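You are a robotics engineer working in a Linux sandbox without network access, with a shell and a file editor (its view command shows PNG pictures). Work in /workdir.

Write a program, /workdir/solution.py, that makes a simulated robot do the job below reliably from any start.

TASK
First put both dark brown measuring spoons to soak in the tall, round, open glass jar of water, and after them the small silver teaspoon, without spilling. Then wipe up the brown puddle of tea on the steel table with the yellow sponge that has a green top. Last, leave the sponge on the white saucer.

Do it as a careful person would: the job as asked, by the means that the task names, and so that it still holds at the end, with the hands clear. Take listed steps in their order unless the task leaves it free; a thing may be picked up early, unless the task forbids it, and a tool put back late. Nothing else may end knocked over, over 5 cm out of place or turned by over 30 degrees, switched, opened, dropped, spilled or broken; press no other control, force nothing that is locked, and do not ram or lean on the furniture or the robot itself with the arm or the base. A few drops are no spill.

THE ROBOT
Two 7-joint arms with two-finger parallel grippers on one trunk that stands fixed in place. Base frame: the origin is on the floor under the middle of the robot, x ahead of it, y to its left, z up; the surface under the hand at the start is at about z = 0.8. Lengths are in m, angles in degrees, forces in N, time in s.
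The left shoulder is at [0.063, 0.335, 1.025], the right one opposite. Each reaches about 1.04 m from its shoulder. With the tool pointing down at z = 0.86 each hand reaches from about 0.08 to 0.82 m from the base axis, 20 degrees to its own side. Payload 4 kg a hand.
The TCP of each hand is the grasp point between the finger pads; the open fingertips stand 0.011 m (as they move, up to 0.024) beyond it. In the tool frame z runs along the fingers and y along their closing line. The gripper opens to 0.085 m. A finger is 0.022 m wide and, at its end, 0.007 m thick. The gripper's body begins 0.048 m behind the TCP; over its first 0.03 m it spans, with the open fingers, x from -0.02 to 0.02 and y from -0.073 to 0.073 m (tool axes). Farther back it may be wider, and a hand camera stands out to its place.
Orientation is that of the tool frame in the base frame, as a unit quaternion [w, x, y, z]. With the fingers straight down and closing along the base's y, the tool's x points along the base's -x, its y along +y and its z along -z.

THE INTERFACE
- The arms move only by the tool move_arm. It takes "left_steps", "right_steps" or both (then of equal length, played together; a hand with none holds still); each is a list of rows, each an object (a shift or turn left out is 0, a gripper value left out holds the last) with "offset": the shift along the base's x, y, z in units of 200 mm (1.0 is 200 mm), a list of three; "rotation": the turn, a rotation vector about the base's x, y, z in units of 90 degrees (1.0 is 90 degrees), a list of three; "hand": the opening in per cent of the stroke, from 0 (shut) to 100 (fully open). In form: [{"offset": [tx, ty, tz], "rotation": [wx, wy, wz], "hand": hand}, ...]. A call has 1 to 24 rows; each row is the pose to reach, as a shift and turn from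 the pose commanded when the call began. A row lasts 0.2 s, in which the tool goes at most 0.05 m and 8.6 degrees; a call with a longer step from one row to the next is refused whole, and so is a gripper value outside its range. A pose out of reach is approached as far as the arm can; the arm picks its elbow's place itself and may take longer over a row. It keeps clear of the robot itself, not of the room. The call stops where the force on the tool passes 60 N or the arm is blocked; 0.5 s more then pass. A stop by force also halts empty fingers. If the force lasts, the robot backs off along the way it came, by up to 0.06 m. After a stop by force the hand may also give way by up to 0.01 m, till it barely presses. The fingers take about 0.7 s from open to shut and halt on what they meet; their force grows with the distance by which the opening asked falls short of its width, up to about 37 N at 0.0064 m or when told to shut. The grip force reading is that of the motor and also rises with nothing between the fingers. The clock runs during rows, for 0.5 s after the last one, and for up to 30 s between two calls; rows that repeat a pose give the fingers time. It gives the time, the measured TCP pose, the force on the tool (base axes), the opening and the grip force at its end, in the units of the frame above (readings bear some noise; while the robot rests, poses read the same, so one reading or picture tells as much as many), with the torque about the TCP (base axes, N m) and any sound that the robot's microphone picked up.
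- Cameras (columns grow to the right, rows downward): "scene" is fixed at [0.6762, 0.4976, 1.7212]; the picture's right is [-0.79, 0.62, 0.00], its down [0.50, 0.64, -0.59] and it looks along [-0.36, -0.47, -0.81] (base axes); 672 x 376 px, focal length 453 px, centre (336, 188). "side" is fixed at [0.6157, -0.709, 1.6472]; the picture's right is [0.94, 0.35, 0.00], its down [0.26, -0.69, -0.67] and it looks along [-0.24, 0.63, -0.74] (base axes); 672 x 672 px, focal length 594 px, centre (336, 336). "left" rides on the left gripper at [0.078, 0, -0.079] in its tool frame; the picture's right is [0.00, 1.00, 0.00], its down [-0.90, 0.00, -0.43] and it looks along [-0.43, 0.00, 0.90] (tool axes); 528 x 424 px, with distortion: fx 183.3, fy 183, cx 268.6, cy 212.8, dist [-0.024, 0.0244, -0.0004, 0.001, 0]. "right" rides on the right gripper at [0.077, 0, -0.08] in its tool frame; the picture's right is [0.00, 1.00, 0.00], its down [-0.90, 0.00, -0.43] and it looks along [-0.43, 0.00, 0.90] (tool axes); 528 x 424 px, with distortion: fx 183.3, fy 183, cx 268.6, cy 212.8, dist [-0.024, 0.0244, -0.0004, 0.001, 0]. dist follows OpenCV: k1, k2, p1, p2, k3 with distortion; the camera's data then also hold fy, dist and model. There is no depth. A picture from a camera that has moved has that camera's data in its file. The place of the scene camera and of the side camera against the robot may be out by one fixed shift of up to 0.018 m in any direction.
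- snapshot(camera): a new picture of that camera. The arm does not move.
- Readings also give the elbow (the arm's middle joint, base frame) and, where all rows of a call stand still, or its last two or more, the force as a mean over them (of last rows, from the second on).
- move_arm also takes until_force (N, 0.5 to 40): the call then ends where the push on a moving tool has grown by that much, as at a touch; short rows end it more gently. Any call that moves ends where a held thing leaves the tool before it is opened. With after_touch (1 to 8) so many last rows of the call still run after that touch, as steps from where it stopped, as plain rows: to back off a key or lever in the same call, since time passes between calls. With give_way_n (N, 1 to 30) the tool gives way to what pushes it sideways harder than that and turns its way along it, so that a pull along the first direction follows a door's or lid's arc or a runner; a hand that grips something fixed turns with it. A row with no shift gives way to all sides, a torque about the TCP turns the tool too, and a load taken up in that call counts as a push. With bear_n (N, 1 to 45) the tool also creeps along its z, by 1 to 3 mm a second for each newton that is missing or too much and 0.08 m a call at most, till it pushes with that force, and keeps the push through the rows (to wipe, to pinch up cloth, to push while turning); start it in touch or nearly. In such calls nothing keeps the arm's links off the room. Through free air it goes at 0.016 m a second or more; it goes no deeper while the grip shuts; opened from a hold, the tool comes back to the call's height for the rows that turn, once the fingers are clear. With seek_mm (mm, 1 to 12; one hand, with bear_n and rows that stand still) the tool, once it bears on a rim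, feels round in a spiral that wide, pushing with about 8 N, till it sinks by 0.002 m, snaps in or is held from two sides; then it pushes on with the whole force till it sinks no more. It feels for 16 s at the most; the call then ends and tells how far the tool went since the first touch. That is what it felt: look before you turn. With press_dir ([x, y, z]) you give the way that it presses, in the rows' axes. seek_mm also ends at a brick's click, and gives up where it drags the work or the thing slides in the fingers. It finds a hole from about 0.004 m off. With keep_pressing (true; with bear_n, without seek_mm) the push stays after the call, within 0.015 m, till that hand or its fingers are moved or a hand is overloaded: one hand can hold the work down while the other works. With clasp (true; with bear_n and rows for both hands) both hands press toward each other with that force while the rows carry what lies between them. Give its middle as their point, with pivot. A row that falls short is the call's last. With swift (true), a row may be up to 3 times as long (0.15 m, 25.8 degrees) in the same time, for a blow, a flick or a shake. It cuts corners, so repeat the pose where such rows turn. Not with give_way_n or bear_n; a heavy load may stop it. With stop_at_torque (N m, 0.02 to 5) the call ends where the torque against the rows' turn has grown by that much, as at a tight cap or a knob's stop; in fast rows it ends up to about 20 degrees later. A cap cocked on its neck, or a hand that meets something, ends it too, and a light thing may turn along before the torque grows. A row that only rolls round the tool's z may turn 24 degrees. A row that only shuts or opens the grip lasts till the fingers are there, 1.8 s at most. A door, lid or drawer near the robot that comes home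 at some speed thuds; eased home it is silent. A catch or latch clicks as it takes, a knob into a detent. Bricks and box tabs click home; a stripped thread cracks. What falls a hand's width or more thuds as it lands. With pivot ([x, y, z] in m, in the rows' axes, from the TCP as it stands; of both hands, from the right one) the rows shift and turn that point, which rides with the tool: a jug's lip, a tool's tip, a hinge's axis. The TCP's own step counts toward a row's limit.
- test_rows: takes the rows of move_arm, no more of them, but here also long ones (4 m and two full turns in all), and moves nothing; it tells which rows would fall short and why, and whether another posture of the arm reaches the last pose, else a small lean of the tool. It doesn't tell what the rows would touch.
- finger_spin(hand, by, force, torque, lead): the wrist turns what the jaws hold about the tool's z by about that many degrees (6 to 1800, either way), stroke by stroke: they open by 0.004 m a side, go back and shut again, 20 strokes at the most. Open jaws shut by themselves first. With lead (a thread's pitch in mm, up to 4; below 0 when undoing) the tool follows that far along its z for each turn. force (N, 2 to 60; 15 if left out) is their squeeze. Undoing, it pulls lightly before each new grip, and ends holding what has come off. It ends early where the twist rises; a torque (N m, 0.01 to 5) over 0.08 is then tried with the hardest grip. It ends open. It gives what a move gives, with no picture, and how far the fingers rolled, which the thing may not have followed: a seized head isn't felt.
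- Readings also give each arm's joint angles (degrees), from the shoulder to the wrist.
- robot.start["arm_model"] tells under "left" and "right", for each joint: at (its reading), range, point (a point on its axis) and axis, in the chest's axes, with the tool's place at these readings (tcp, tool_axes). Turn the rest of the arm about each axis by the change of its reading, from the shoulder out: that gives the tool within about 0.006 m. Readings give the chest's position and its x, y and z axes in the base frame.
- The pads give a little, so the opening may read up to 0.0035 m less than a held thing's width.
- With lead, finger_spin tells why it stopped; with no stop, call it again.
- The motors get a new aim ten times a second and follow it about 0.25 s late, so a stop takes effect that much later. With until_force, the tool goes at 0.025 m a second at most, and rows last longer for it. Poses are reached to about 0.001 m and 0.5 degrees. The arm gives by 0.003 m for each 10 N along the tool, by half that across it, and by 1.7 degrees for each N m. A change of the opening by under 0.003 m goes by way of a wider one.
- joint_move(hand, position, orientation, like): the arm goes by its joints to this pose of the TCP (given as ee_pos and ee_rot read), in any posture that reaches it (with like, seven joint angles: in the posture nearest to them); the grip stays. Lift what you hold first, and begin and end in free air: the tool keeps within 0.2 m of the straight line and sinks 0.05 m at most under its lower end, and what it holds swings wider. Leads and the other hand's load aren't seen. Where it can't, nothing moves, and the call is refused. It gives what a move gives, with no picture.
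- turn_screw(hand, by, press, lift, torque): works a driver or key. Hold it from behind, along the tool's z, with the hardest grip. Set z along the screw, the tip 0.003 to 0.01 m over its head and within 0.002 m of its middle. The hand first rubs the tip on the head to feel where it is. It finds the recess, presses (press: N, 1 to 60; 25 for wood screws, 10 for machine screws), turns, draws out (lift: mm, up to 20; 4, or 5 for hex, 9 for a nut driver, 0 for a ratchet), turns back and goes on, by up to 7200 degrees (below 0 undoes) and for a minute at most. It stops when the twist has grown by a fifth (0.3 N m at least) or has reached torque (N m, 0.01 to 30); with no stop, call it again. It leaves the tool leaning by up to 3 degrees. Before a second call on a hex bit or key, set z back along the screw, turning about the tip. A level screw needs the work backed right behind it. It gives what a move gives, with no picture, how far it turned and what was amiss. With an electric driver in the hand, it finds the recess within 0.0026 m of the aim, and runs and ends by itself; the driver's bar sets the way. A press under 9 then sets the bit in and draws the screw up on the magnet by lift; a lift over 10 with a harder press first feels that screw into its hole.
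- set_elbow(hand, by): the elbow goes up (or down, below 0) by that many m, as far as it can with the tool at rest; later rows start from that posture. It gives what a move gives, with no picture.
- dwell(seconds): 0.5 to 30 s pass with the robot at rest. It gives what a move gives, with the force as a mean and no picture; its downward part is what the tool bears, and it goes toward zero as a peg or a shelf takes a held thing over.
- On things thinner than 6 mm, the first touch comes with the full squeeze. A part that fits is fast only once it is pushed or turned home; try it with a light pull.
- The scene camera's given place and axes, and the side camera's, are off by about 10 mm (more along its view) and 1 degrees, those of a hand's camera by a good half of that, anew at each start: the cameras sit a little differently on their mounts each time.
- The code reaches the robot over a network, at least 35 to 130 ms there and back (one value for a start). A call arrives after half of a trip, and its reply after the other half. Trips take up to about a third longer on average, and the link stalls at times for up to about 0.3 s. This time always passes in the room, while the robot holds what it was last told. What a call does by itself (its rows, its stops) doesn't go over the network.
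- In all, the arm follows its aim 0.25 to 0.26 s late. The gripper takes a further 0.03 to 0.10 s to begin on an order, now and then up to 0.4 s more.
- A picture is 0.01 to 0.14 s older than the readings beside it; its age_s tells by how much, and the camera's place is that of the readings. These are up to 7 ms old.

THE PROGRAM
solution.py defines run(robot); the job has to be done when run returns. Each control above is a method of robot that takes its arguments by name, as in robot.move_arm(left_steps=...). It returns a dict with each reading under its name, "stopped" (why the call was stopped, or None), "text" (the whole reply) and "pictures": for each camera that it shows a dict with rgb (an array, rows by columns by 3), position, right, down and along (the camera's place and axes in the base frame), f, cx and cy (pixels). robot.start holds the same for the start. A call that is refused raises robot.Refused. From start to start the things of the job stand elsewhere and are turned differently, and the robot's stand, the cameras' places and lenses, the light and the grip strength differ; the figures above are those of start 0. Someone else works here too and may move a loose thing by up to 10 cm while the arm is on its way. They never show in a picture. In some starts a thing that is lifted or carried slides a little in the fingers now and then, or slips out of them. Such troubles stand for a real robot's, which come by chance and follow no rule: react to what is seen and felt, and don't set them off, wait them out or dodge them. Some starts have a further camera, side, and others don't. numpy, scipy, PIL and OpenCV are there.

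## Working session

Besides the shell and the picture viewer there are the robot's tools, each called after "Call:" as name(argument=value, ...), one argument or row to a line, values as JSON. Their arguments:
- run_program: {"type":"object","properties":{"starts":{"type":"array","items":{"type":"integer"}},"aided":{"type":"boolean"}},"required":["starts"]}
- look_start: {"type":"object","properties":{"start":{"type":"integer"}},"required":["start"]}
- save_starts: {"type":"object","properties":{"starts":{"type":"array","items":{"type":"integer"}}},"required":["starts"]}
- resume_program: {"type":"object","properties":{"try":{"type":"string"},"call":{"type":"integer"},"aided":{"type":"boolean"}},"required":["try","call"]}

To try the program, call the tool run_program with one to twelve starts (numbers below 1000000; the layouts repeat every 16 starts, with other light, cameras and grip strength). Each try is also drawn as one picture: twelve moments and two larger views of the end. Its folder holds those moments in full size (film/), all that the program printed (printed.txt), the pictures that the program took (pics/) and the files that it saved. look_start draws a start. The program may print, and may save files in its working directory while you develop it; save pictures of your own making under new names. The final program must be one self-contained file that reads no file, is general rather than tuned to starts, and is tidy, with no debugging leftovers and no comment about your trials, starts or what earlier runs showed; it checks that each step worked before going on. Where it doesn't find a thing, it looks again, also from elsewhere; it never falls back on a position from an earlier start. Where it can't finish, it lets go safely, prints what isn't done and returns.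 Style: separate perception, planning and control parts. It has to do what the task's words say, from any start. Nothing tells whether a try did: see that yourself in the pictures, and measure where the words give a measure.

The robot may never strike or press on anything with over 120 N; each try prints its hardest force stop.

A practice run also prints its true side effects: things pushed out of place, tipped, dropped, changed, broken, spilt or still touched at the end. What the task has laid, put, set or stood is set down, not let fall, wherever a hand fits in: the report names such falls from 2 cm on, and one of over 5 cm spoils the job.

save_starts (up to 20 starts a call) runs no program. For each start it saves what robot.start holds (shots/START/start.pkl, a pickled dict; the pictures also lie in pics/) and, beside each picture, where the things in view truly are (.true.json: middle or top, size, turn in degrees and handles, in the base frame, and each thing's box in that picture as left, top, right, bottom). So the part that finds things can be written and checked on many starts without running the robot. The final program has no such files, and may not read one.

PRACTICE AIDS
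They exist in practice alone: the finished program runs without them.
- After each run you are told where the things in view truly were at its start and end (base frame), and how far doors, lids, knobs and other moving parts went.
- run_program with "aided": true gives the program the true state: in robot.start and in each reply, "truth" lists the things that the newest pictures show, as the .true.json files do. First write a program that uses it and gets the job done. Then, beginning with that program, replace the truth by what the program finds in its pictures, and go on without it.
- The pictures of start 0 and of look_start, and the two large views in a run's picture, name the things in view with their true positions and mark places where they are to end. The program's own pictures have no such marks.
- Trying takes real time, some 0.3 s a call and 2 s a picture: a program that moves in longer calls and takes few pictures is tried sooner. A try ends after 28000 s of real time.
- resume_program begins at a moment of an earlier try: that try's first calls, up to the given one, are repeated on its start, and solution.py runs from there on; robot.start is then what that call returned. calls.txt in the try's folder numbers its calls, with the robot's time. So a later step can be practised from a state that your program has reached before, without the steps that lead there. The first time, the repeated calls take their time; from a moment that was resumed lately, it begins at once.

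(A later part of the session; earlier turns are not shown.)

```bash
cd /workdir && cat src/c_see.py
```

```text
# ======================================================================================
# Perception: pictures and outlines
# ======================================================================================

CELL = 0.0025


@dataclass(frozen=True)
class Cue:
    """What marks a thing's edge: a mix of log colours that is lower inside it or, with no mix, any contrast.

    Edges steeper than faint (per pixel) all count much alike.
    """
    mix: tuple
    faint: float
    blur: float = 0.8

    def edges(self, light):
        """The gradient, and the field that weights() is tested against."""
        channel = cv2.GaussianBlur(light @ np.float32(self.mix or (1 / 3,) * 3), (0, 0), self.blur)
        gradient = np.dstack([cv2.Sobel(channel, cv2.CV_32F, *order, scale=1 / 8) for order in ((1, 0), (0, 1))])
        if self.mix:
            return gradient, gradient / np.sqrt((gradient**2).sum(2, keepdims=True) + self.faint**2)
        levels = np.clip(gradient * 1000 + 128.5, 0, 255).astype(np.uint8)
        shading = np.dstack([cv2.medianBlur(levels[..., axis].copy(), 15) for axis in (0, 1)])
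        gx, gy = np.moveaxis(gradient - (np.float32(shading) - 128) / 1000, 2, 0)
        grain = cv2.GaussianBlur(np.dstack([gx * gx - gy * gy, 2 * gx * gy, gx * gx + gy * gy]), (0, 0), 0.6)
        return gradient, grain / (grain[..., 2:] + self.faint**2)

    def weights(self, normals):
        """Where the normal is zero, any contrast counts against the thing."""
        x, y = normals[..., 0], normals[..., 1]
        return normals if self.mix else np.stack([x * x - y * y, 2 * x * y, x * x + y * y - 1], -1)


DARK = Cue((1 / 3, 1 / 3, 1 / 3), 0.06)
WATER_BLUE = Cue((1, -0.5, -0.5), 0.008, blur=1.2)
GREEN = Cue((1, -1, 0), 0.04)
CONTRAST = Cue((), 0.012)
SILVER = Cue((), 0.02)


def sample(image, pixels):
    flat = pixels.reshape(-1, 2).T[::-1]
    channels = np.moveaxis(np.atleast_3d(image), 2, 0)
    values = [ndimage.map_coordinates(channel, flat, order=1, mode="nearest") for channel in channels]
    return np.stack(values, -1).reshape(*pixels.shape[:-1], len(values))


class View:
    """A picture of a hand camera; mount is the camera's place and rotation vector in the tool frame."""

    def __init__(self, picture, tool_pose, mount):
        self.picture = picture
        self.light = np.log(picture["rgb"].astype(np.float32) + 12)
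        self.edges = functools.cache(lambda cue, light=self.light: cue.edges(light))
        self.focal = np.array([picture["f"], picture.get("fy", picture["f"])])
        self.centre = np.array([picture["cx"], picture["cy"]])
        self.distortion = picture.get("dist", np.zeros(5))
        self.last_free_row = picture["cy"] + 0.1 * picture["f"]
        self.place(tool_pose, mount)

    def place(self, tool_pose, mount):
        self.tool_pose, self.mount = tool_pose, mount
        axes = tool_axes(tool_pose)
        self.position = tool_pose[:3] + axes @ mount[:3]
        self.axes = axes @ Rotation.from_rotvec(mount[3:]).as_matrix()
        return self

    def with_mount(self, mount):
        return copy.copy(self).place(self.tool_pose, mount)

    def in_tool_frame(self):
        """The same view for things fixed to the tool, which may lie between the fingers."""
        return self.down_to(1.1).place(np.array([0, 0, 0, 0, 180, 0]), self.mount)

    def down_to(self, slope):
        """The same view, used only as far as this below the picture's centre (in focal lengths)."""
        view = copy.copy(self)
        view.last_free_row = self.centre[1] + slope * self.focal[1]
        return view

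    def project(self, points):
        """Pixels of the points; those behind the camera land far outside the picture."""
        x, y, depth = np.moveaxis((points - self.position) @ self.axes, -1, 0)
        x, y = (np.where(depth > 0.01, np.clip(v / np.maximum(depth, 0.01), -3, 3), 3) for v in (x, y))
        k1, k2, p1, p2, k3 = self.distortion
        r2 = np.minimum(x * x + y * y, 4)
        gain = 1 + r2 * (k1 + r2 * (k2 + r2 * k3))
        bent = [x * gain + 2 * p1 * x * y + p2 * (r2 + 2 * x * x), y * gain + p1 * (r2 + 2 * y * y) + 2 * p2 * x * y]
        return np.stack(bent, -1) * self.focal + self.centre

    def shows(self, pixels):
        """True for pixels inside the picture and above the fingers."""
        return (pixels > 2).all(-1) & (pixels[..., 0] < self.light.shape[1] - 3) & (pixels[..., 1] < self.last_free_row)

    def from_above(self, grid, z):
        """The picture laid flat on a level plane, and the part of that which it shows."""
        pixels = self.project(np.dstack([grid, np.full(grid.shape[:2], z)])).astype(np.float32)
        return cv2.remap(self.light, pixels, None, cv2.INTER_LINEAR, borderMode=cv2.BORDER_REPLICATE), self.shows(pixels)


def ground_grid(low, high):
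    """The (x, y) of each cell of a map; x grows with the column and y with the row."""
    return np.dstack(np.meshgrid(np.arange(low[0], high[0], CELL), np.arange(low[1], high[1], CELL)))


def grid_round(middle, reach):
    return ground_grid(middle[:2] - reach, middle[:2] + reach)


@dataclass
class Outline:
    """Points on a thing's edges, with the edges' directions (anticlockwise as seen).

    part numbers the pieces that are judged apart.
    """
    points: np.ndarray
    tangents: np.ndarray
    part: np.ndarray
    cue: Cue

    @classmethod
    def of(cls, curves, cue, parts=None):
        """From a list of polylines."""
        steps = np.vstack([np.diff(curve, axis=0) for curve in curves])
        return cls(np.vstack([(curve[1:] + curve[:-1]) / 2 for curve in curves]),
                   steps / np.linalg.norm(steps, axis=1, keepdims=True),
                   np.repeat(parts or range(len(curves)), [len(curve) - 1 for curve in curves]), cue)

    def moved(self, axes, origin):
        """Several axes and origins give a stack of outlines, which are scored all at once."""
        axes = np.swapaxes(axes, -1, -2)
        return replace(self, points=self.points @ axes + origin[..., None, :], tangents=self.tangents @ axes)

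    def only(self, chosen):
        return Outline(self.points[chosen], self.tangents[chosen], self.part[chosen], self.cue)

    def with_margin(self, width):
        """The same, with points round it that have to be free of edges."""
        points = self.points + width * self.tangents[:, [1, 0, 2]] * [1, -1, 0]
        clear = np.flatnonzero([distance(point, self.points).min() > 0.9 * width for point in points])[::2]
        return Outline(np.vstack([self.points, points[clear]]), np.vstack([self.tangents, 0 * points[clear]]),
                       np.append(self.part, self.part[clear]), self.cue)

    def at(self, place):
        """Lying at (x, y, angle)."""
        place = np.asarray(place, float)
        return self.moved(turn(2, place[..., 2]), place * [1, 1, 0])

    def projected(self, view):
        """Its pixels, and its outward normals there."""
        pixels = view.project(self.points)
        along = view.project(self.points + 0.001 * self.tangents) - pixels
        return pixels, along[..., ::-1] * [-1, 1] / (np.linalg.norm(along, axis=-1, keepdims=True) + 1e-9)

    def support(self, view):
        """How well each point lies on an edge of the picture (1 at best), and whether it is in view."""
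        pixels, normals = self.projected(view)
        shown = view.shows(pixels)
        return (sample(view.edges(self.cue)[1], pixels) * self.cue.weights(normals)).sum(-1) * shown, shown

    def score(self, views):
        return sum(self.support(view)[0].mean(-1) for view in views)

    def visible_score(self, view, least_share):
        """The mean support of what is in view, for an outline of which a part is hidden."""
        support, shown = self.support(view)
        return support.sum() / max(shown.sum(), least_share * len(shown))

    def part_scores(self, views):
        """The mean support of each part; low for a part of which little is in view."""
        support, shown = np.sum([self.support(view) for view in views], axis=0)
        return np.bincount(self.part, support) / np.maximum(np.bincount(self.part, shown), 0.7 * np.bincount(self.part))

    def nearest_edges(self, view, reach):
        """The strongest edge within reach (pixels) of each point: its pixel, and its normal or zero if there is none."""
        pixels, normals = self.projected(view)
        steps = np.arange(-reach, reach + 0.1, 0.2)
        rise = (sample(view.edges(self.cue)[0], pixels[:, None] + steps[:, None] * normals[:, None]) * normals[:, None]).sum(-1)
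        rise = rise if self.cue.mix else np.abs(rise)
        peak = np.maximum(rise - 0.7 * rise.max(1, keepdims=True), 0) + 1e-9
        found = view.shows(pixels) & (rise.max(1) > np.maximum(rise[:, [0, -1]].max(1), self.cue.faint / 2))
        return pixels + (peak @ steps / peak.sum(1))[:, None] * normals, normals * found[:, None]


def ellipse(middle, half_length, half_width, count, first=0, last=360):
    flat = heading(np.linspace(first, last, count + 1)) * [half_length, half_width]
    return np.column_stack([flat, np.zeros(count + 1)]) + middle


def search(views, outline, grid, angles, count, allowed=True):
    """The likeliest places (x, y, angle) of an outline on a map."""
    parts = [outline.part == part for part in np.unique(outline.part)]
    reach = int(np.linalg.norm(outline.points[:, :2], axis=1).max() / CELL) + 2
    shape = [fft.next_fast_len(size + reach, real=True) for size in grid.shape[:2]]
    spectra = []
    for part in parts:
        flat = [view.from_above(grid, outline.points[part, 2].mean()) for view in views]
        total = sum(outline.cue.edges(light)[1] * (shown & allowed)[..., None] for light, shown in flat)
        total = total / np.sqrt(np.maximum(sum(shown for _, shown in flat), 1))[..., None]
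        spectra.append(fft.rfft2(np.moveaxis(np.float32(total), 2, 0), shape))
    best, best_angle = np.full(grid.shape[:2], -np.inf), np.zeros(grid.shape[:2])
    for angle in angles:
        turned = outline.at((0, 0, angle))
        weights = outline.cue.weights(turned.tangents[:, 1::-1] * [1, -1])
        columns, rows = -np.round(turned.points[:, :2] / CELL).astype(int).T
        kernels = np.zeros((len(parts), weights.shape[1], *shape), np.float32)
        for kernel, part in zip(kernels, parts):
            np.add.at(kernel, (slice(None), rows[part], columns[part]), weights[part].T / part.sum())
        matches = fft.irfft2((fft.rfft2(kernels) * spectra).sum(1), shape)[:, :grid.shape[0], :grid.shape[1]]
        score = matches.mean(0) + matches.min(0)
        best_angle[score > best] = angle
        best = np.maximum(best, score)
    peaks = np.argwhere(best == ndimage.maximum_filter(best, 9))
    peaks = peaks[np.argsort(-best[tuple(peaks.T)])[:count]]
    return [np.array([*grid[row, column], best_angle[row, column]]) for row, column in peaks]


def climb(score, start, steps):
    """The nearest maximum of a score; steps gives the size of each value's first changes."""
    start, steps = np.asarray(start, float), np.asarray(steps, float)
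    simplex = np.vstack([np.zeros(len(steps)), np.eye(len(steps))])
    result = optimize.minimize(lambda change: -score(start + change * steps), simplex[0], method="Nelder-Mead",
                               options={"initial_simplex": simplex, "xatol": 0.03, "fatol": 1e-3})
    return start + result.x * steps


def fit_to_edges(model, start, spread, reaches):
    """The values that lay a model on the pictures' edges; model(values) lists (view, outline, weight)."""
    def misfit(change, values, edges):
        values = values + change * spread
        offsets = [weight * ((view.project(outline.points) - pixels) * normals).sum(1)
                   for (view, outline, weight), (pixels, normals) in zip(model(values), edges)]
        return np.concatenate([*offsets, (values - start) / spread])

    values = start
    for reach in reaches:
        edges = [outline.nearest_edges(view, reach) for view, outline, _ in model(values)]
        fit = optimize.least_squares(misfit, np.zeros(len(start)), loss="soft_l1", args=(values, edges), max_nfev=8)
        values = values + fit.x * spread
    return values


def refine(views, outline, place, reach=0.004):
    """The best place (x, y, angle) near a rough one."""
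    steps = np.arange(-reach, reach + 1e-6, 0.002)
    places = place + np.array(list(itertools.product(steps, steps, (-5, -2.5, 0, 2.5, 5))))
    start = places[outline.at(places).score(views).argmax()]
    return climb(lambda place: outline.at(place).score(views), start, [0.001, 0.001, 1])


def locate(views, outline, grid, least, angles=(0,), count=1, allowed=True, likely=()):
    """(quality, place) of up to count places where each part of the outline scores well enough, best first."""
    rough = [*likely, *search(views, outline, grid, angles, count + 2, allowed)]
    places = [refine(views, outline, place) for place in rough]
    found = []
    for quality, place in sorted(((outline.at(place).part_scores(views).min(), place) for place in places),
                                 key=lambda entry: -entry[0]):
        if quality >= least and all(distance(place, other) > 0.015 for _, other in found):
            found.append((quality, place))
    return found[:count]


# ======================================================================================
# Perception: the cameras' mounts
# ======================================================================================

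def pad_outline():
    """The edges of the wide open finger pads that a hand's own camera sees, in the tool frame."""
    near, far, tip, root = 0.0125, -0.0105, 0.0107, -0.0281
    face, bevel, back = 0.04285, 0.0434, 0.0487
    lines = np.array([[(near, bevel, root + 0.002), (near, bevel, tip - 0.003)],
                      [(near - 0.003, bevel, tip), (far + 0.003, face, tip)],
                      [(far, face, tip - 0.003), (far, face, root + 0.003)],
                      [(near, back, tip - 0.013), (near, back, root + 0.002)],
                      [(near, back - 0.001, root), (near, bevel + 0.001, root)]])
    lines = np.vstack([lines, lines[:, ::-1] * [1, -1, 1]])
    return Outline.of([np.linspace(a, b, 5 + int(np.linalg.norm(b - a) / 0.002)) for a, b in lines], DARK)


def stated_mount(picture, tool_pose):
    axes = tool_axes(tool_pose)
    turned = np.array([picture[name] for name in ("right", "down", "along")]) @ axes
    return np.concatenate([(picture["position"] - tool_pose[:3]) @ axes, Rotation.from_matrix(turned.T).as_rotvec()])


class Calibration:
    """Finds how a hand camera really sits, from views taken with the fingers wide open."""

    def __init__(self, views):
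        """The fingers, which stay put while all else blurs in the pictures' mean, give the camera's shift."""
        mean = {**views[0].picture, "rgb": np.mean([view.picture["rgb"] for view in views], 0)}
        self.views, self.pads = views, pad_outline()
        self.fingers = View(mean, views[0].tool_pose, views[0].mount).in_tool_frame()
        roughly = replace(self.pads, cue=replace(DARK, blur=2.5))
        shifts = itertools.product(*(np.arange(-reach, reach, 0.003) for reach in (0.021, 0.018, 0.027)))
        self.mount = max((self.fingers.mount + [*shift, 0, 0, 0] for shift in shifts),
                         key=lambda mount: roughly.score([self.fingers.with_mount(mount)]))
        self.refine([], tilt_spread=0.0005)

    def refine(self, things, tilt_spread=0.009):
        """Things on the table, as (outline, place), give its tilt: all views must show them at one place."""
        def model(values):
            mount, places = values[:6], values[6:].reshape(-1, 3)
            views = [view.with_mount(mount) for view in self.views]
            outlines = [outline.at(place) for (outline, _), place in zip(things, places)]
            return [(self.fingers.with_mount(mount), self.pads, 3.0), *itertools.product(views, outlines, [1.0])]

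        start = np.concatenate([self.mount, *(place for _, place in things)])
        spread = np.array([0.01] * 3 + [tilt_spread] * 3 + [0.02, 0.02, 10] * len(things))
        self.mount = fit_to_edges(model, start, spread, (5, 3.5, 2.5, 2))[:6]


# ======================================================================================
# Perception: the things
# ======================================================================================

def spoon_outline(kind):
    """The spoon's middle is over the origin and its bowl lies along x."""
    along = np.arange(0, kind.handle[-1][0], 0.003)
    right = np.column_stack([along, -kind.width(along) / 2, TABLE_Z + kind.height(along)])
    left = (right * [1, -1, 1])[::-1]
    bowl = [ellipse([kind.bowl_at, 0, TABLE_Z + kind.bowl_height], kind.bowl_length / 2, kind.bowl_width / 2, 18, *arc)
            for arc in ((-160, 0), (0, 160))]
    outline = Outline.of([right, left, np.linspace(left[-1], right[0], 7), *bowl], DARK if kind.dark else SILVER,
                         [0, 0, 0, 1, 2])
    return outline.at((-kind.length / 2, 0, 0))


def side_outline(kind):
    """The same spoon as it looks from its side."""
    along = np.arange(0, kind.handle[-1][0], 0.003)
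    faces = [np.column_stack([along, 0 * along, TABLE_Z + kind.height(along) + off]) for off in (-0.0007, 0.0007)]
    middle = np.array([kind.bowl_at, 0, TABLE_Z + kind.bowl_height])
    back = middle + ellipse(0, kind.bowl_length / 2, kind.bowl_depth, 20, 195, 345)[:, [0, 2, 1]]
    rim = middle + np.outer(np.linspace(0.5, -0.5, 21), [kind.bowl_length, 0, 0])
    return Outline.of([*faces, back, rim], SILVER).at((-kind.length / 2, 0, 0))


def circle_outline(radius, z, cue):
    return Outline.of([ellipse([0, 0, z], radius, radius, 40, first, first + 180) for first in (0, 180)], cue)


def sponge_outline(bottom_z):
    corners = np.array([[x * SPONGE_LENGTH / 2, y * SPONGE_WIDTH / 2, bottom_z + SPONGE_HEIGHT]
                        for x, y in ((-1, -1), (1, -1), (1, 1), (-1, 1), (-1, -1))])
    return Outline.of([np.linspace(a, b, 21)[2:-2] for a, b in itertools.pairwise(corners)], GREEN, [0, 1, 0, 1])


SPOON_OUTLINES = {kind: spoon_outline(kind) for kind in (MEASURING_SPOON, FACE_DOWN_SPOON, TEASPOON)}
LYING_OUTLINES = {**SPOON_OUTLINES, TEASPOON: SPOON_OUTLINES[TEASPOON].with_margin(0.012)}
WATER_OUTLINE = circle_outline(0.0473, WATER_Z, WATER_BLUE)
SAUCER_OUTLINE = circle_outline(SAUCER_RADIUS, TABLE_Z + SAUCER_HEIGHT, CONTRAST)
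SPONGE_OUTLINES = {bottom_z: sponge_outline(bottom_z) for bottom_z in (TABLE_Z, SAUCER_BED_Z)}
TABLE_GRID = ground_grid((0.15, -0.68), (0.95, 0.68))
ALL_ANGLES = np.arange(0, 360, 5)


def find_landmarks(views):
    """The plainest things on the table, as (outline, place); they show up even through roughly known cameras."""
    wanted = ((SPOON_OUTLINES[MEASURING_SPOON], ALL_ANGLES, 2), (SAUCER_OUTLINE, (0,), 1))
    return [(outline, place) for outline, angles, count in wanted
            for _, place in locate(views, outline, TABLE_GRID, 0.4, angles, count)]


def find_jar(views, grid, last_place):
    """The glass hardly shows, but the water's surface does; less of it will do where the jar was last seen."""
    rated = [(quality + 0.18 * (last_place is not None and distance(place, last_place) < 0.01), place[:2])
             for quality, place in locate(views, WATER_OUTLINE, grid, 0.2, count=2)]
    return best_of(entry for entry in rated if entry[0] > 0.43)


def find_saucer(views, grid):
    return next((place[:2] for _, place in locate(views, SAUCER_OUTLINE, grid, 0.6)), None)


def find_sponge(views, grid, saucer):
    """The sponge, on the table or on the saucer."""
    found = [(quality, Sponge(place[:2], place[2], bottom_z)) for bottom_z, outline in SPONGE_OUTLINES.items()
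             for quality, place in locate(views, outline, grid, 0.4, np.arange(0, 180, 9))]
    return best_of((quality, sponge) for quality, sponge in found
                   if sponge.raised == (saucer is not None and distance(sponge.middle, saucer) < SAUCER_RADIUS + 0.015))


def sponge_in_fingers(view):
    """True if the sponge's green top runs evenly through the fingers."""
    view = view.in_tool_frame()
    along = 0.002 * np.arange(-35, 36)
    light = sample(view.light, view.project(np.outer(along, [1, 0, 0]) + [0, 0, 0.002]))
    stretches, _ = ndimage.label(light[:, 1] - light[:, 0] > 0.15)
    green = along[(stretches == stretches[35]) & (stretches > 0)]
    return len(green) > 30 and abs(green.mean()) < 0.016


def sureness(views, spoon):
    """1 or more for a true spoon, which unlike a gleam or an edge off the table shows at one place in two views."""
    outline = LYING_OUTLINES[spoon.kind].at(spoon.place)
    best, second, *_ = sorted((outline.part_scores([view]).min() for view in views), reverse=True) + [0]
    return (best + 2 * second) / (1.35 if spoon.kind.dark else 0.6)


def possible_spoons(views, kind, grid, count, scene):
    """(sureness, spoon) for what may be spoons of a kind on the table, the surest first; count are looked for."""
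    allowed = np.ones(grid.shape[:2], bool)
    for thing, a, b, radius, _ in scene.blocks():
        if thing.kind.dark and not kind.dark if isinstance(thing, Spoon) else thing is not scene.saucer:
            allowed &= segment_distance(grid, a, b) > radius + 0.004
    found = []
    for way in WAYS_TO_LIE[kind]:
        if sum(sure > 1.7 for sure, _ in found) < count:
            likely = [spoon.place for spoon in scene.spoons + scene.guesses if spoon.kind is way]
            places = locate(views, LYING_OUTLINES[way], grid, 0.05, ALL_ANGLES, count + 2, allowed, likely)
            spoons = [Spoon(way, place[:2], place[2]) for _, place in places]
            found += [(sureness(views, spoon), spoon) for spoon in spoons]
    apart = []
    for sure, spoon in sorted(found, key=lambda entry: -entry[0]):
        if sure > 0.4 and all(distance(spoon.middle, other.middle) > 0.015 for _, other in apart):
            apart.append((sure, spoon))
    return apart


def find_spoons(views, kind, grid, count, scene):
    return [spoon for sure, spoon in possible_spoons(views, kind, grid, count, scene)[:count] if sure >= 1]


def still_there(view, outline, place, reach):
    """True if a thing, of which a part may be hidden, lies within reach of where it was seen."""
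    place_now = refine([view], outline, place, reach)
    return outline.at(place_now).visible_score(view, 0.3) > 0.45 and distance(place_now, place) < 1.5 * reach


def fit_hold(view, hold):
    """(quality, hold) for the slide and the pivot that fit the view best.

    A spoon pivots the more readily the longer its lever is, and hardly at all with its handle flat between the pads.
    """
    kind = hold.kind
    lever = kind.bowl_at - kind.grip_at
    loose, twist = 0.5 if hold.on_its_side else 500 * lever**2, np.degrees(0.002 / lever)
    whole = side_outline(kind) if hold.on_its_side else SPOON_OUTLINES[kind]
    beyond_fingers = whole.only(whole.points[:, 0] + kind.length / 2 > kind.grip_at + 0.014)

    def outline(slip):
        slipped = hold.slipped(*slip)
        return beyond_fingers.moved(slipped.axes, slipped.origin)

    def match(slip):
        return outline(slip).visible_score(view, 0.4) - abs(slip[0]) / loose / 40 - abs(slip[1]) * 4

    trials = itertools.product(np.arange(-40, 31, 2.0), np.arange(-0.018, 0.013, 0.002), [0], [-twist, 0, twist], [0])
    slip = fit_to_edges(lambda slip: [(view, outline(slip), 2.0)], np.array(max(trials, key=match)),
                        np.array([loose, 0.005, 0.0005, twist, 0.0005]), (4, 3, 2))
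    return outline(slip).visible_score(view, 0.4), hold.slipped(*slip)


def find_hold(view, hold, opening):
    """The spoon as it now sits in the fingers; None if it isn't seen. A narrow opening tells that it has rolled over."""
    guesses = [hold.rolled(-1), hold.rolled(1)] if opening < THICKEST_HANDLE and not hold.on_its_side else [hold]
    fits = [fit_hold(view.in_tool_frame(), guess) for guess in guesses]
    return best_of(fit for fit in fits if fit[0] > 0.37)


def darkness(view):
    """For each pixel, from 0 to 1, how much darker it is than its surroundings."""
    grey = view.picture["rgb"].mean(2).astype(np.uint8)
    return np.clip((np.log(cv2.medianBlur(grey, 61) + 12.0) - view.light.mean(2)) / 0.2, 0, 1).astype(np.float32)


def possible_stands():
    """All ways (bowl, end) in which a measuring spoon may stand in the jar, from the jar's axis."""
    def disc(radius, step):
        points = np.array(list(itertools.product(np.arange(-radius, radius + 1e-6, step), repeat=2)))
        return points[np.linalg.norm(points, axis=1) <= radius]

    floor = JAR_FLOOR_Z + MEASURING_SPOON.bowl_length / 2 - 0.003
    bowls = np.array([[*spot, z] for spot in disc(0.036, 0.004) for z in (floor, floor + 0.022, floor + 0.044)])
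    ends = disc(0.072, 0.004)
    bowls, ends = np.repeat(bowls, len(ends), 0), np.tile(ends, (len(bowls), 1))
    rise = np.sqrt(MEASURING_SPOON.bowl_at**2 - distance(bowls, ends) ** 2)
    return np.stack([bowls, np.column_stack([ends, bowls[:, 2] + rise])], 1)


def standing_spheres(standing):
    """Centres and radii of balls that together make up the measuring spoons in the jar."""
    kind = MEASURING_SPOON
    along = np.append(np.arange(0.006, kind.handle[-1][0], 0.006), kind.bowl_at)
    radii = np.append(kind.width(along[:-1]) / 2, kind.bowl_width / 2)
    centres = [end + np.outer(along / kind.bowl_at, bowl - end) for bowl, end in standing]
    return np.reshape(centres, (-1, 3)), np.tile(radii, len(standing))


def silhouette(view, stand):
    """The pixels that a standing measuring spoon covers, at half the picture's size."""
    centres, radii = standing_spheres([stand])
    sizes = radii * view.focal[0] / ((centres - view.position) @ view.axes[:, 2])
    mask = np.zeros(view.light.shape[:2], np.uint8)
    for x, y, size in np.round(16 * np.column_stack([view.project(centres), sizes])).astype(int).tolist():
        cv2.circle(mask, (x, y), size, 1, -1, shift=4)
    return mask[::2, ::2] > 0


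def find_standing(views, jar):
    """The one or two measuring spoons in the jar whose silhouettes best explain what is dark in the views."""
    darks, stands, axis = [darkness(view) for view in views], possible_stands(), np.append(jar, 0)
    for share, (view, dark) in itertools.product(np.linspace(0, 0.9, 10), zip(views, darks)):
        points = axis + stands[:, 0] + share * (stands[:, 1] - stands[:, 0])
        stands = stands[sample(cv2.dilate(dark, np.ones((3, 3))), view.project(points))[:, 0] > 0.6]
    if not len(stands):
        return []
    stands = np.random.default_rng(0).permutation(stands)[:1500]
    pixels = [np.flatnonzero([silhouette(view, axis + stand) for view in views]) for stand in stands]
    used = np.unique(np.concatenate(pixels))
    covered = np.float32([np.isin(used, own) for own in pixels])
    worth = np.array(darks)[:, ::2, ::2].ravel()[used] - 0.4
    shared = (covered * worth) @ covered.T
    alone = shared.diagonal()
    together = (alone[:, None] + alone - shared) * (np.linalg.norm(stands[:, None, 0] - stands[:, 0], axis=2) > 0.022)
    if together.max() > 1.08 * alone.max() > 0:
        return [stands[index] for index in np.unravel_index(together.argmax(), together.shape)]
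    return [stands[alone.argmax()]] if alone.max() > 50 else []


def tea_patches(views, grid, least_tint):
    """The patches of the table that are tinted like tea, each as its cells' (x, y), the largest first.

    A tint has to show in most of the views that cover it, which leaves out what the steel mirrors.
    """
    tints = []
    for view in views:
        light, shown = view.from_above(grid, TABLE_Z)
        tint = -np.diff(cv2.GaussianBlur(light, (0, 0), 0.8), axis=2)
        tints.append(np.where(shown[..., None], tint - (np.median(tint[shown], 0) if shown.any() else 0), np.inf))
    covering = np.isfinite(tints).sum(0)
    middle = np.take_along_axis(np.sort(tints, 0), np.maximum(covering - 1, 0)[None] // 2, 0)[0]
    red, yellow = np.moveaxis(np.where(covering > 1, middle, 0), 2, 0)
    labels, count = ndimage.label((yellow > least_tint) & (red > 0) & (red < yellow))
    return sorted((grid[labels == label] for label in range(1, count + 1)), key=len, reverse=True)


def find_puddle(views, sponge):
    patches = [patch for patch in tea_patches(views, TABLE_GRID, 0.11)
               if len(patch) * CELL**2 > 0.001 and (sponge is None or distance(patch.mean(0), sponge.middle) > 0.065)]
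    return next(iter(patches), None)


def find_tea_left(views, puddle):
    """The cells in and round the puddle's place that still show tea."""
    patches = tea_patches(views, grid_round(puddle.mean(0), 0.15), 0.07)
    return np.vstack([np.zeros((0, 2))] + [patch for patch in patches if len(patch) >= 3
                                           and distance(patch.mean(0), puddle).min() < 0.04])
```

```bash
cd /workdir && cat src/x_spy.py src/x_drop.py src/x_resume.py ed.py && cat fake.py | head -150 && cat smoke.py
```

```text
import pickle,time,traceback,sys
LOG=[];OUT=open('dbg.txt','w')
np.set_printoptions(precision=4,suppress=True,linewidth=250)
def D(*a): OUT.write(' '.join(map(str,a))+'\n'); OUT.flush()
def chain():
    f=sys._getframe(2); n=[]
    while f:
        if isinstance(f.f_locals.get('self'),Job) and not f.f_code.co_name.startswith('<'): n.append(f.f_code.co_name)
        f=f.f_back
    return [x for x in n if x not in('go','look','look_from_both_sides','go_to_look','look_down_on','travel','persist')] or ['-']
class Spy:
    def __init__(s,robot):
        s.r=robot; s.start=robot.start; s.Refused=robot.Refused; s.last=robot.start
        for c,p in s.start['pictures'].items(): s.keep(c,'start',p,s.start)
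    def keep(s,c,tag,pic,r):
        T=r.get('truth'); T=T['things'] if isinstance(T,dict) else T
        LOG.append(dict(cam=c,tag=tag,pic=pic,truth=T,read={a:v for a,v in s.last.items() if a not in('pictures','text','truth')},
            mount={a.side:a.mount for a in JOB[0].arms} if JOB else None,scene=plain(JOB[0].scene) if JOB else None))
        if T and tag not in('start','sweep'): D('    truth',[(t['name'][:5],t['centre'],t.get('yaw'),t.get('tilt')) for t in T if any(n in t['name'] for n in('spoon','jar','sponge','saucer'))])
    def __getattr__(s,n):
        def f(**k):
            r=getattr(s.r,n)(**k); tag=chain()[0]
            if n=='snapshot':
                D(f"  pic {len(LOG)} {k['camera']} {tag}"); s.keep(k['camera'],tag,r['pictures'][k['camera']],r)
            else:
                s.last=r; h='left' if 'left_steps' in k or k.get('hand')=='left' else 'right'
                D(f"  {r['time']:6.1f} {tag[:14]:14} {h[0]} {len(k.get(h+'_steps',[])):2} {''.join(x[0].upper() for x in k if 'steps' not in x):1} p{r[h+'_ee_pos']} q{[round(x) for x in r[h+'_joint angles']]} F{r[h+'_force']} w{r[h+'_opening']} g{r[h+'_grasp_force']} {(r['stopped'] or '')[:80]} {r.get('sound','')}")
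            return r
        return f
def plain(x):
    if isinstance(x,SpoonKind): return x.name+('' if x.bowl_depth>0 else ' down')
    if isinstance(x,Hold): return dict(kind=plain(x.kind),axes=x.axes,origin=x.origin)
    if hasattr(x,'__dataclass_fields__'): return {k:plain(getattr(x,k)) for k in x.__dataclass_fields__}
    if isinstance(x,(list,tuple)): return [plain(v) for v in x]
    return x
def brief(x):
    if isinstance(x,Spoon): return f'{plain(x.kind)}{x.place}'
    if isinstance(x,Hold): return f'hold bowl{x.bowl} end{x.end} ang {x.angle:.1f}'
    if isinstance(x,(list,tuple)): return '['+', '.join(brief(v) for v in x)+']'
    if isinstance(x,np.ndarray) and x.size>40: return f'{x.shape} mean {x.mean(0)}'
    if isinstance(x,Outline): return 'outline'
    if isinstance(x,float): return f'{x:.3f}'
    return ' '.join(str(x).split())
def traced(name):
    g=globals()[name]
    def f(*a,**k):
        t=time.process_time(); r=g(*a,**k); D(f'    {name} {brief(r)} ({time.process_time()-t:.1f}s)')
        if name=='find_hold' and LOG: LOG[-1]['hold']=plain(a[1])
        return r
    globals()[name]=f
for _n in [n for n in list(globals()) if n.startswith('find_')]+'possible_spoons still_there sponge_in_fingers plan_dip plan_shift spoon_grasp sponge_grasp saucer_grasp wiping_strokes'.split(): traced(_n)
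JOB=[]
_init=Job.__init__
def _j(s,robot): _init(s,robot); JOB[:]=[s]
Job.__init__=_j
_si=Setback.__init__
def _s(s,*a): _si(s,*a); D('SETBACK',*a)
Setback.__init__=_s
def print(*a,_p=print,**k):
    _p(*a,**k)
    if not k and sys.exc_info()[0] not in (None,Setback): D('EXC',traceback.format_exc()); _p('EXC',traceback.format_exc()[-300:])
_run=run
def run(robot):
    LOG.clear(); JOB.clear(); spy=Spy(robot)
    try: _run(spy)
    except Exception: D(traceback.format_exc()); print('EXC',traceback.format_exc()[-400:])
    print('t',spy.last['time'])
    for e in LOG: e['pic']={**e['pic'],'rgb':cv2.imencode('.png',e['pic']['rgb'])[1]}
    pickle.dump(LOG,open('log.pkl','wb'))


_go=Job.go
def go(s,arm,way,opening=None):
    if arm.load and way is not None and chain0() in('dip_spoon','wipe','wipe_up','leave_sponge_on_saucer'):
        name=next((k for k,v in s.last_load.items() if v is arm.load),'sponge')
        left=s.__dict__.setdefault('drops',{'teaspoon':1,'measuring spoon':2,'sponge':2})
        path=sample_path([arm.pose,*way]); rng=np.random.default_rng(int(arm.reply['time']*100))
        if left[name] and len(path)>(15 if arm is s.left else 4) and rng.random()<(0.8 if arm is s.left else 0.45):
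            left[name]-=1
            f=rng.uniform(0.1,0.9)
            arm.move(path[1:int(f*len(path))+2]); D('TESTDROP',name,round(f,2),arm.pose)
            arm.set_opening(0.04 if arm is s.left else FULL_OPENING); arm.set_opening(0); arm.load=None
            raise Setback('test drop of the '+name)
    return _go(s,arm,way,opening)
def chain0(): return chain()[0]
Job.go=go

SOAKED=2
_run2=run
def run(robot):
    start=dict(robot.start); start['pictures']={c:robot.snapshot(camera=c)['pictures'][c] for c in('left','right')}
    class R:
        Refused=robot.Refused
        def __getattr__(s,n): return start if n=='start' else getattr(robot,n)
    _i=Job.__init__
    def j(s,r): _i(s,r); s.soaking['measuring spoon']=SOAKED
    Job.__init__=j
    _run2(R())
def sub(f,a,b):
    f='/workdir/src/'+f; s=open(f).read(); assert s.count(a)==1,(f,a,s.count(a)); open(f,'w').write(s.replace(a,b))
def between(f,a,b,new):
    f='/workdir/src/'+f; s=open(f).read(); assert s.count(a)==1,(f,a,s.count(a)); i=s.index(a); j=s.index(b,i+1) if b else len(s); open(f,'w').write(s[:i]+new+s[j:])
"""kinematic stand-in for the robot with stubbed perception, to catch plain errors before a real run"""
import sys,pickle,json,numpy as np,time,copy,types,traceback
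from scipy.spatial.transform import Rotation as Rot
def module():
    M=types.ModuleType('M'); sys.modules['M']=M
    exec(compile(''.join(open('src/'+f).read() for f in 'a_head.py b_kin.py c_see.py d_plan.py e_ctl.py f_job.py'.split()),'solution.py','exec'),M.__dict__); return M
M=module(); np.set_printoptions(precision=3,suppress=True,linewidth=200)
PUD={0:(.589,-.127),1:(.588,-.126),2:(.639,-.126),3:(.64,-.177),4:(.688,-.074),5:(.639,-.177),6:(.589,-.127),7:(.69,-.178),8:(.639,-.127),9:(.639,-.077),10:(.639,-.126),11:(.636,-.175)}
def layout(n):
    T={}
    for c in('scene','side','left','right'):
        for t in json.load(open(f'shots/{n}/pics/000_{c}.true.json'))['things']: T[(t['name'],tuple(t['centre']))]=t
    sc=M.Scene()
    for t in T.values():
        c=np.array(t['centre'][:2])
        if t['name']=='measuring spoon': sc.spoons.append(M.Spoon(M.MEASURING_SPOON,c,t['yaw']))
        if t['name']=='teaspoon': sc.spoons.append(M.Spoon(M.TEASPOON,c,t['yaw']))
        if 'jar' in t['name']: sc.jar=c
        if t['name']=='saucer': sc.saucer=c
        if t['name']=='sponge':
            k=np.array(t['corners'])[:,:2]; e=max([k[1]-k[0],k[2]-k[1]],key=np.linalg.norm); sc.sponge=M.Sponge(c,float(M.bearing(e)),0.8)
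    g=M.grid_round(np.array(PUD.get(n,(.64,-.127))),0.04); sc.puddle=g[M.distance(g,g.mean((0,1)))<0.038]
    return sc
class Fake:
    class Refused(Exception): pass
    def __init__(s,n,verbose):
        s.start=pickle.load(open(f'shots/{n}/start.pkl','rb')); s.s=dict(s.start); s.s['stopped']=None; s.v=verbose; s.sc=layout(n); s.worst=99
    def snapshot(s,camera): return dict(pictures={camera:s.start['pictures'][camera]})
    def joint_move(s,**k): return s.s
    def move_arm(s,left_steps=None,right_steps=None,**k):
        h='left' if left_steps else 'right'; rows=left_steps or right_steps; assert len(rows)<=24
        q=s.s[h+'_ee_rot']; R0=Rot.from_quat([*q[1:],q[0]]); p0=np.array(s.s[h+'_ee_pos']); pp,Rp=p0,R0; s.s=dict(s.s); s.s['stopped']=None
        for r in rows:
            p=p0+0.2*np.array(r.get('offset',[0,0,0])); R=Rot.from_rotvec(np.array(r.get('rotation',[0,0,0]))*np.pi/2)*R0
            assert np.linalg.norm(p-pp)<=0.05 and np.degrees((R*Rp.inv()).magnitude())<=8.6,(np.linalg.norm(p-pp),np.degrees((R*Rp.inv()).magnitude())); pp,Rp=p,R
            if 'hand' in r: s.s[h+'_opening']=r['hand']*0.00085 or s.width
            if 'until_force' in k and (M.placed(np.array([*p,0,0,0]),np.zeros((1,3)))[0,0]+R.apply(M.hand_points(s.s[h+'_opening'] if h=='left' else 0.047)[:6]))[:,2].min()<(-0.0005+0.8 if h=='left' else 0.8055): s.s['stopped']='as much as was asked'; break
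        q=R.as_quat(); s.s[h+'_ee_pos']=np.round(p,4).tolist(); s.s[h+'_ee_rot']=[q[3],*q[:3]]
        yaw,roll,pitch=(R*Rot.from_euler('y',180,degrees=True)).as_euler('ZXY',degrees=True); po=np.array([*p,yaw,-pitch,roll])
        j=s.s[h+'_joint angles']=M.joint_angles(h,po)[0].tolist(); s.s[h+'_elbow']=(M.shoulder(h)+M.turn(2,M.MIRROR[h]*j[0])@M.turn(1,j[1])@[0,0,M.UPPER_ARM]).tolist(); s.s['time']+=0.2*len(rows)+0.5
        if s.v: print(f"{s.s['time']:6.1f}",h[0],len(rows),po,np.round(j),sys._getframe(4).f_code.co_name)
        return s.s
def one(n,verbose=False):
    f=Fake(n,verbose); sc=f.sc; out=[]; st={'n':0}
    class Cal:
        def __init__(s,v): s.views=v; s.mount=v[0].mount
        def refine(s,l): pass
    M.Calibration=Cal; M.find_landmarks=lambda v:[]
    M.find_jar=lambda *a:sc.jar; M.find_saucer=lambda *a:sc.saucer; M.find_puddle=lambda *a:sc.puddle
    def fs(v,g,s):
        if sys._getframe(1).f_code.co_name=='check_sponge_on_saucer': return M.Sponge(sc.saucer,0,0.81)
        return sc.sponge
    M.find_sponge=fs
    M.possible_spoons=lambda v,kind,g,count,scene:[(2.0,copy.copy(x)) for x in (scene.lying(kind) if len(v)<3 else sc.lying(kind))]
    M.still_there=lambda *a:True; M.sponge_in_fingers=lambda v:True; M.find_hold=lambda v,h,o:h; M.find_tea_left=lambda *a:[]
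    def stand(v,jar):
        st['n']+=1
        return [np.array([[-0.025,0.01,0.824],[0.052,-0.02,0.973]]),np.array([[0.01,0.024,0.824],[0.01,-0.055,0.973]])][:st['n']]
    M.find_standing=stand
    pd=M.plan_dip
    def plan(*a):
        t=time.process_time(); d=pd(*a); out.append(f'dip {d and d.release} bz {d and round(d.bowl_z,3)} {time.process_time()-t:.1f}s'); return d
    wr=M.winding_route; sg,pg=M.spoon_grasp,M.sponge_grasp
    def spg(sp,x):
        g=sg(sp,x); f.width=x.kind.width(x.kind.grip_at)
        if g and (abs(M.wrap(g.pose[3]-180-x.angle))>1 or g.pose[4:].any()): out.append(f'odd {x.kind.name} skew {M.wrap(g.pose[3]-180-x.angle):.0f} {g.pose[4:]}')
        return g
    def pgg(sp,x,tea):
        t=time.process_time(); g=pg(sp,x,tea)
        if g and (abs(M.wrap(g.pose[3]-x.angle,180))>1 or g.pose[4:].any()): out.append(f'odd sponge skew {M.wrap(g.pose[3]-x.angle,180):.0f} {g.pose[4:]} {time.process_time()-t:.1f}s')
        return g
    M.spoon_grasp,M.sponge_grasp=spg,pgg
    rt=M.Space.route
    def route(sp,st,go,body,cr):
        t=time.process_time(); w=rt(sp,st,go,body,cr)
        if w is not None and sp.load is not None and sp.side=='left':
            c=M.placed(M.sample_path([st,*w]),sp.load.mean(0)[None])[:,0]; o=0.36+0.45*(c[:,2]-0.8)-c[:,0]
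            out.append(f'carry over {o[0]:.3f} max {o.max():.3f} end {o[-1]:.3f} mean+ {np.maximum(o,0).mean():.3f} n {len(o)} top {c[:,2].max():.2f} {time.process_time()-t:.1f}s')
        return w
    M.Space.route=route
    def wind(*a):
        t=time.process_time(); d=wr(*a); out.append(f"wind {a[0]} {d and np.array(d).round(2).tolist()} {time.process_time()-t:.1f}s"); return d
    M.winding_route=wind; M.plan_dip=plan; M.print=lambda *a:out.append(' '.join(map(str,a))); t=time.process_time()
    try: M.run(f)
    except Exception: out.append(traceback.format_exc())
    M.Space.route=rt; M.plan_dip=pd; M.winding_route=wr; M.spoon_grasp,M.sponge_grasp=sg,pg
    return f"== {n} t {f.s['time']:.0f} cpu {time.process_time()-t:.0f}\n  "+'\n  '.join(out)
if __name__=='__main__':
    a=[int(x) for x in sys.argv[1:]]
    if len(a)==1: print(one(a[0],True))
    else:
        from multiprocessing import Pool
        for o in Pool(2).map(one,a or range(16)): print(o)
"""runs the built solution.py (with its dev extras) on the kinematic stand-in for a few calls"""
import sys,types,fake,os
M=types.ModuleType('S'); sys.modules['S']=M
exec(compile(open('solution.py').read(),'solution.py','exec'),M.__dict__)
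fake.M=M; M.print0=M.__dict__.get('print'); print(fake.one(int(sys.argv[1]) if sys.argv[1:] else 0)[-1500:])
```

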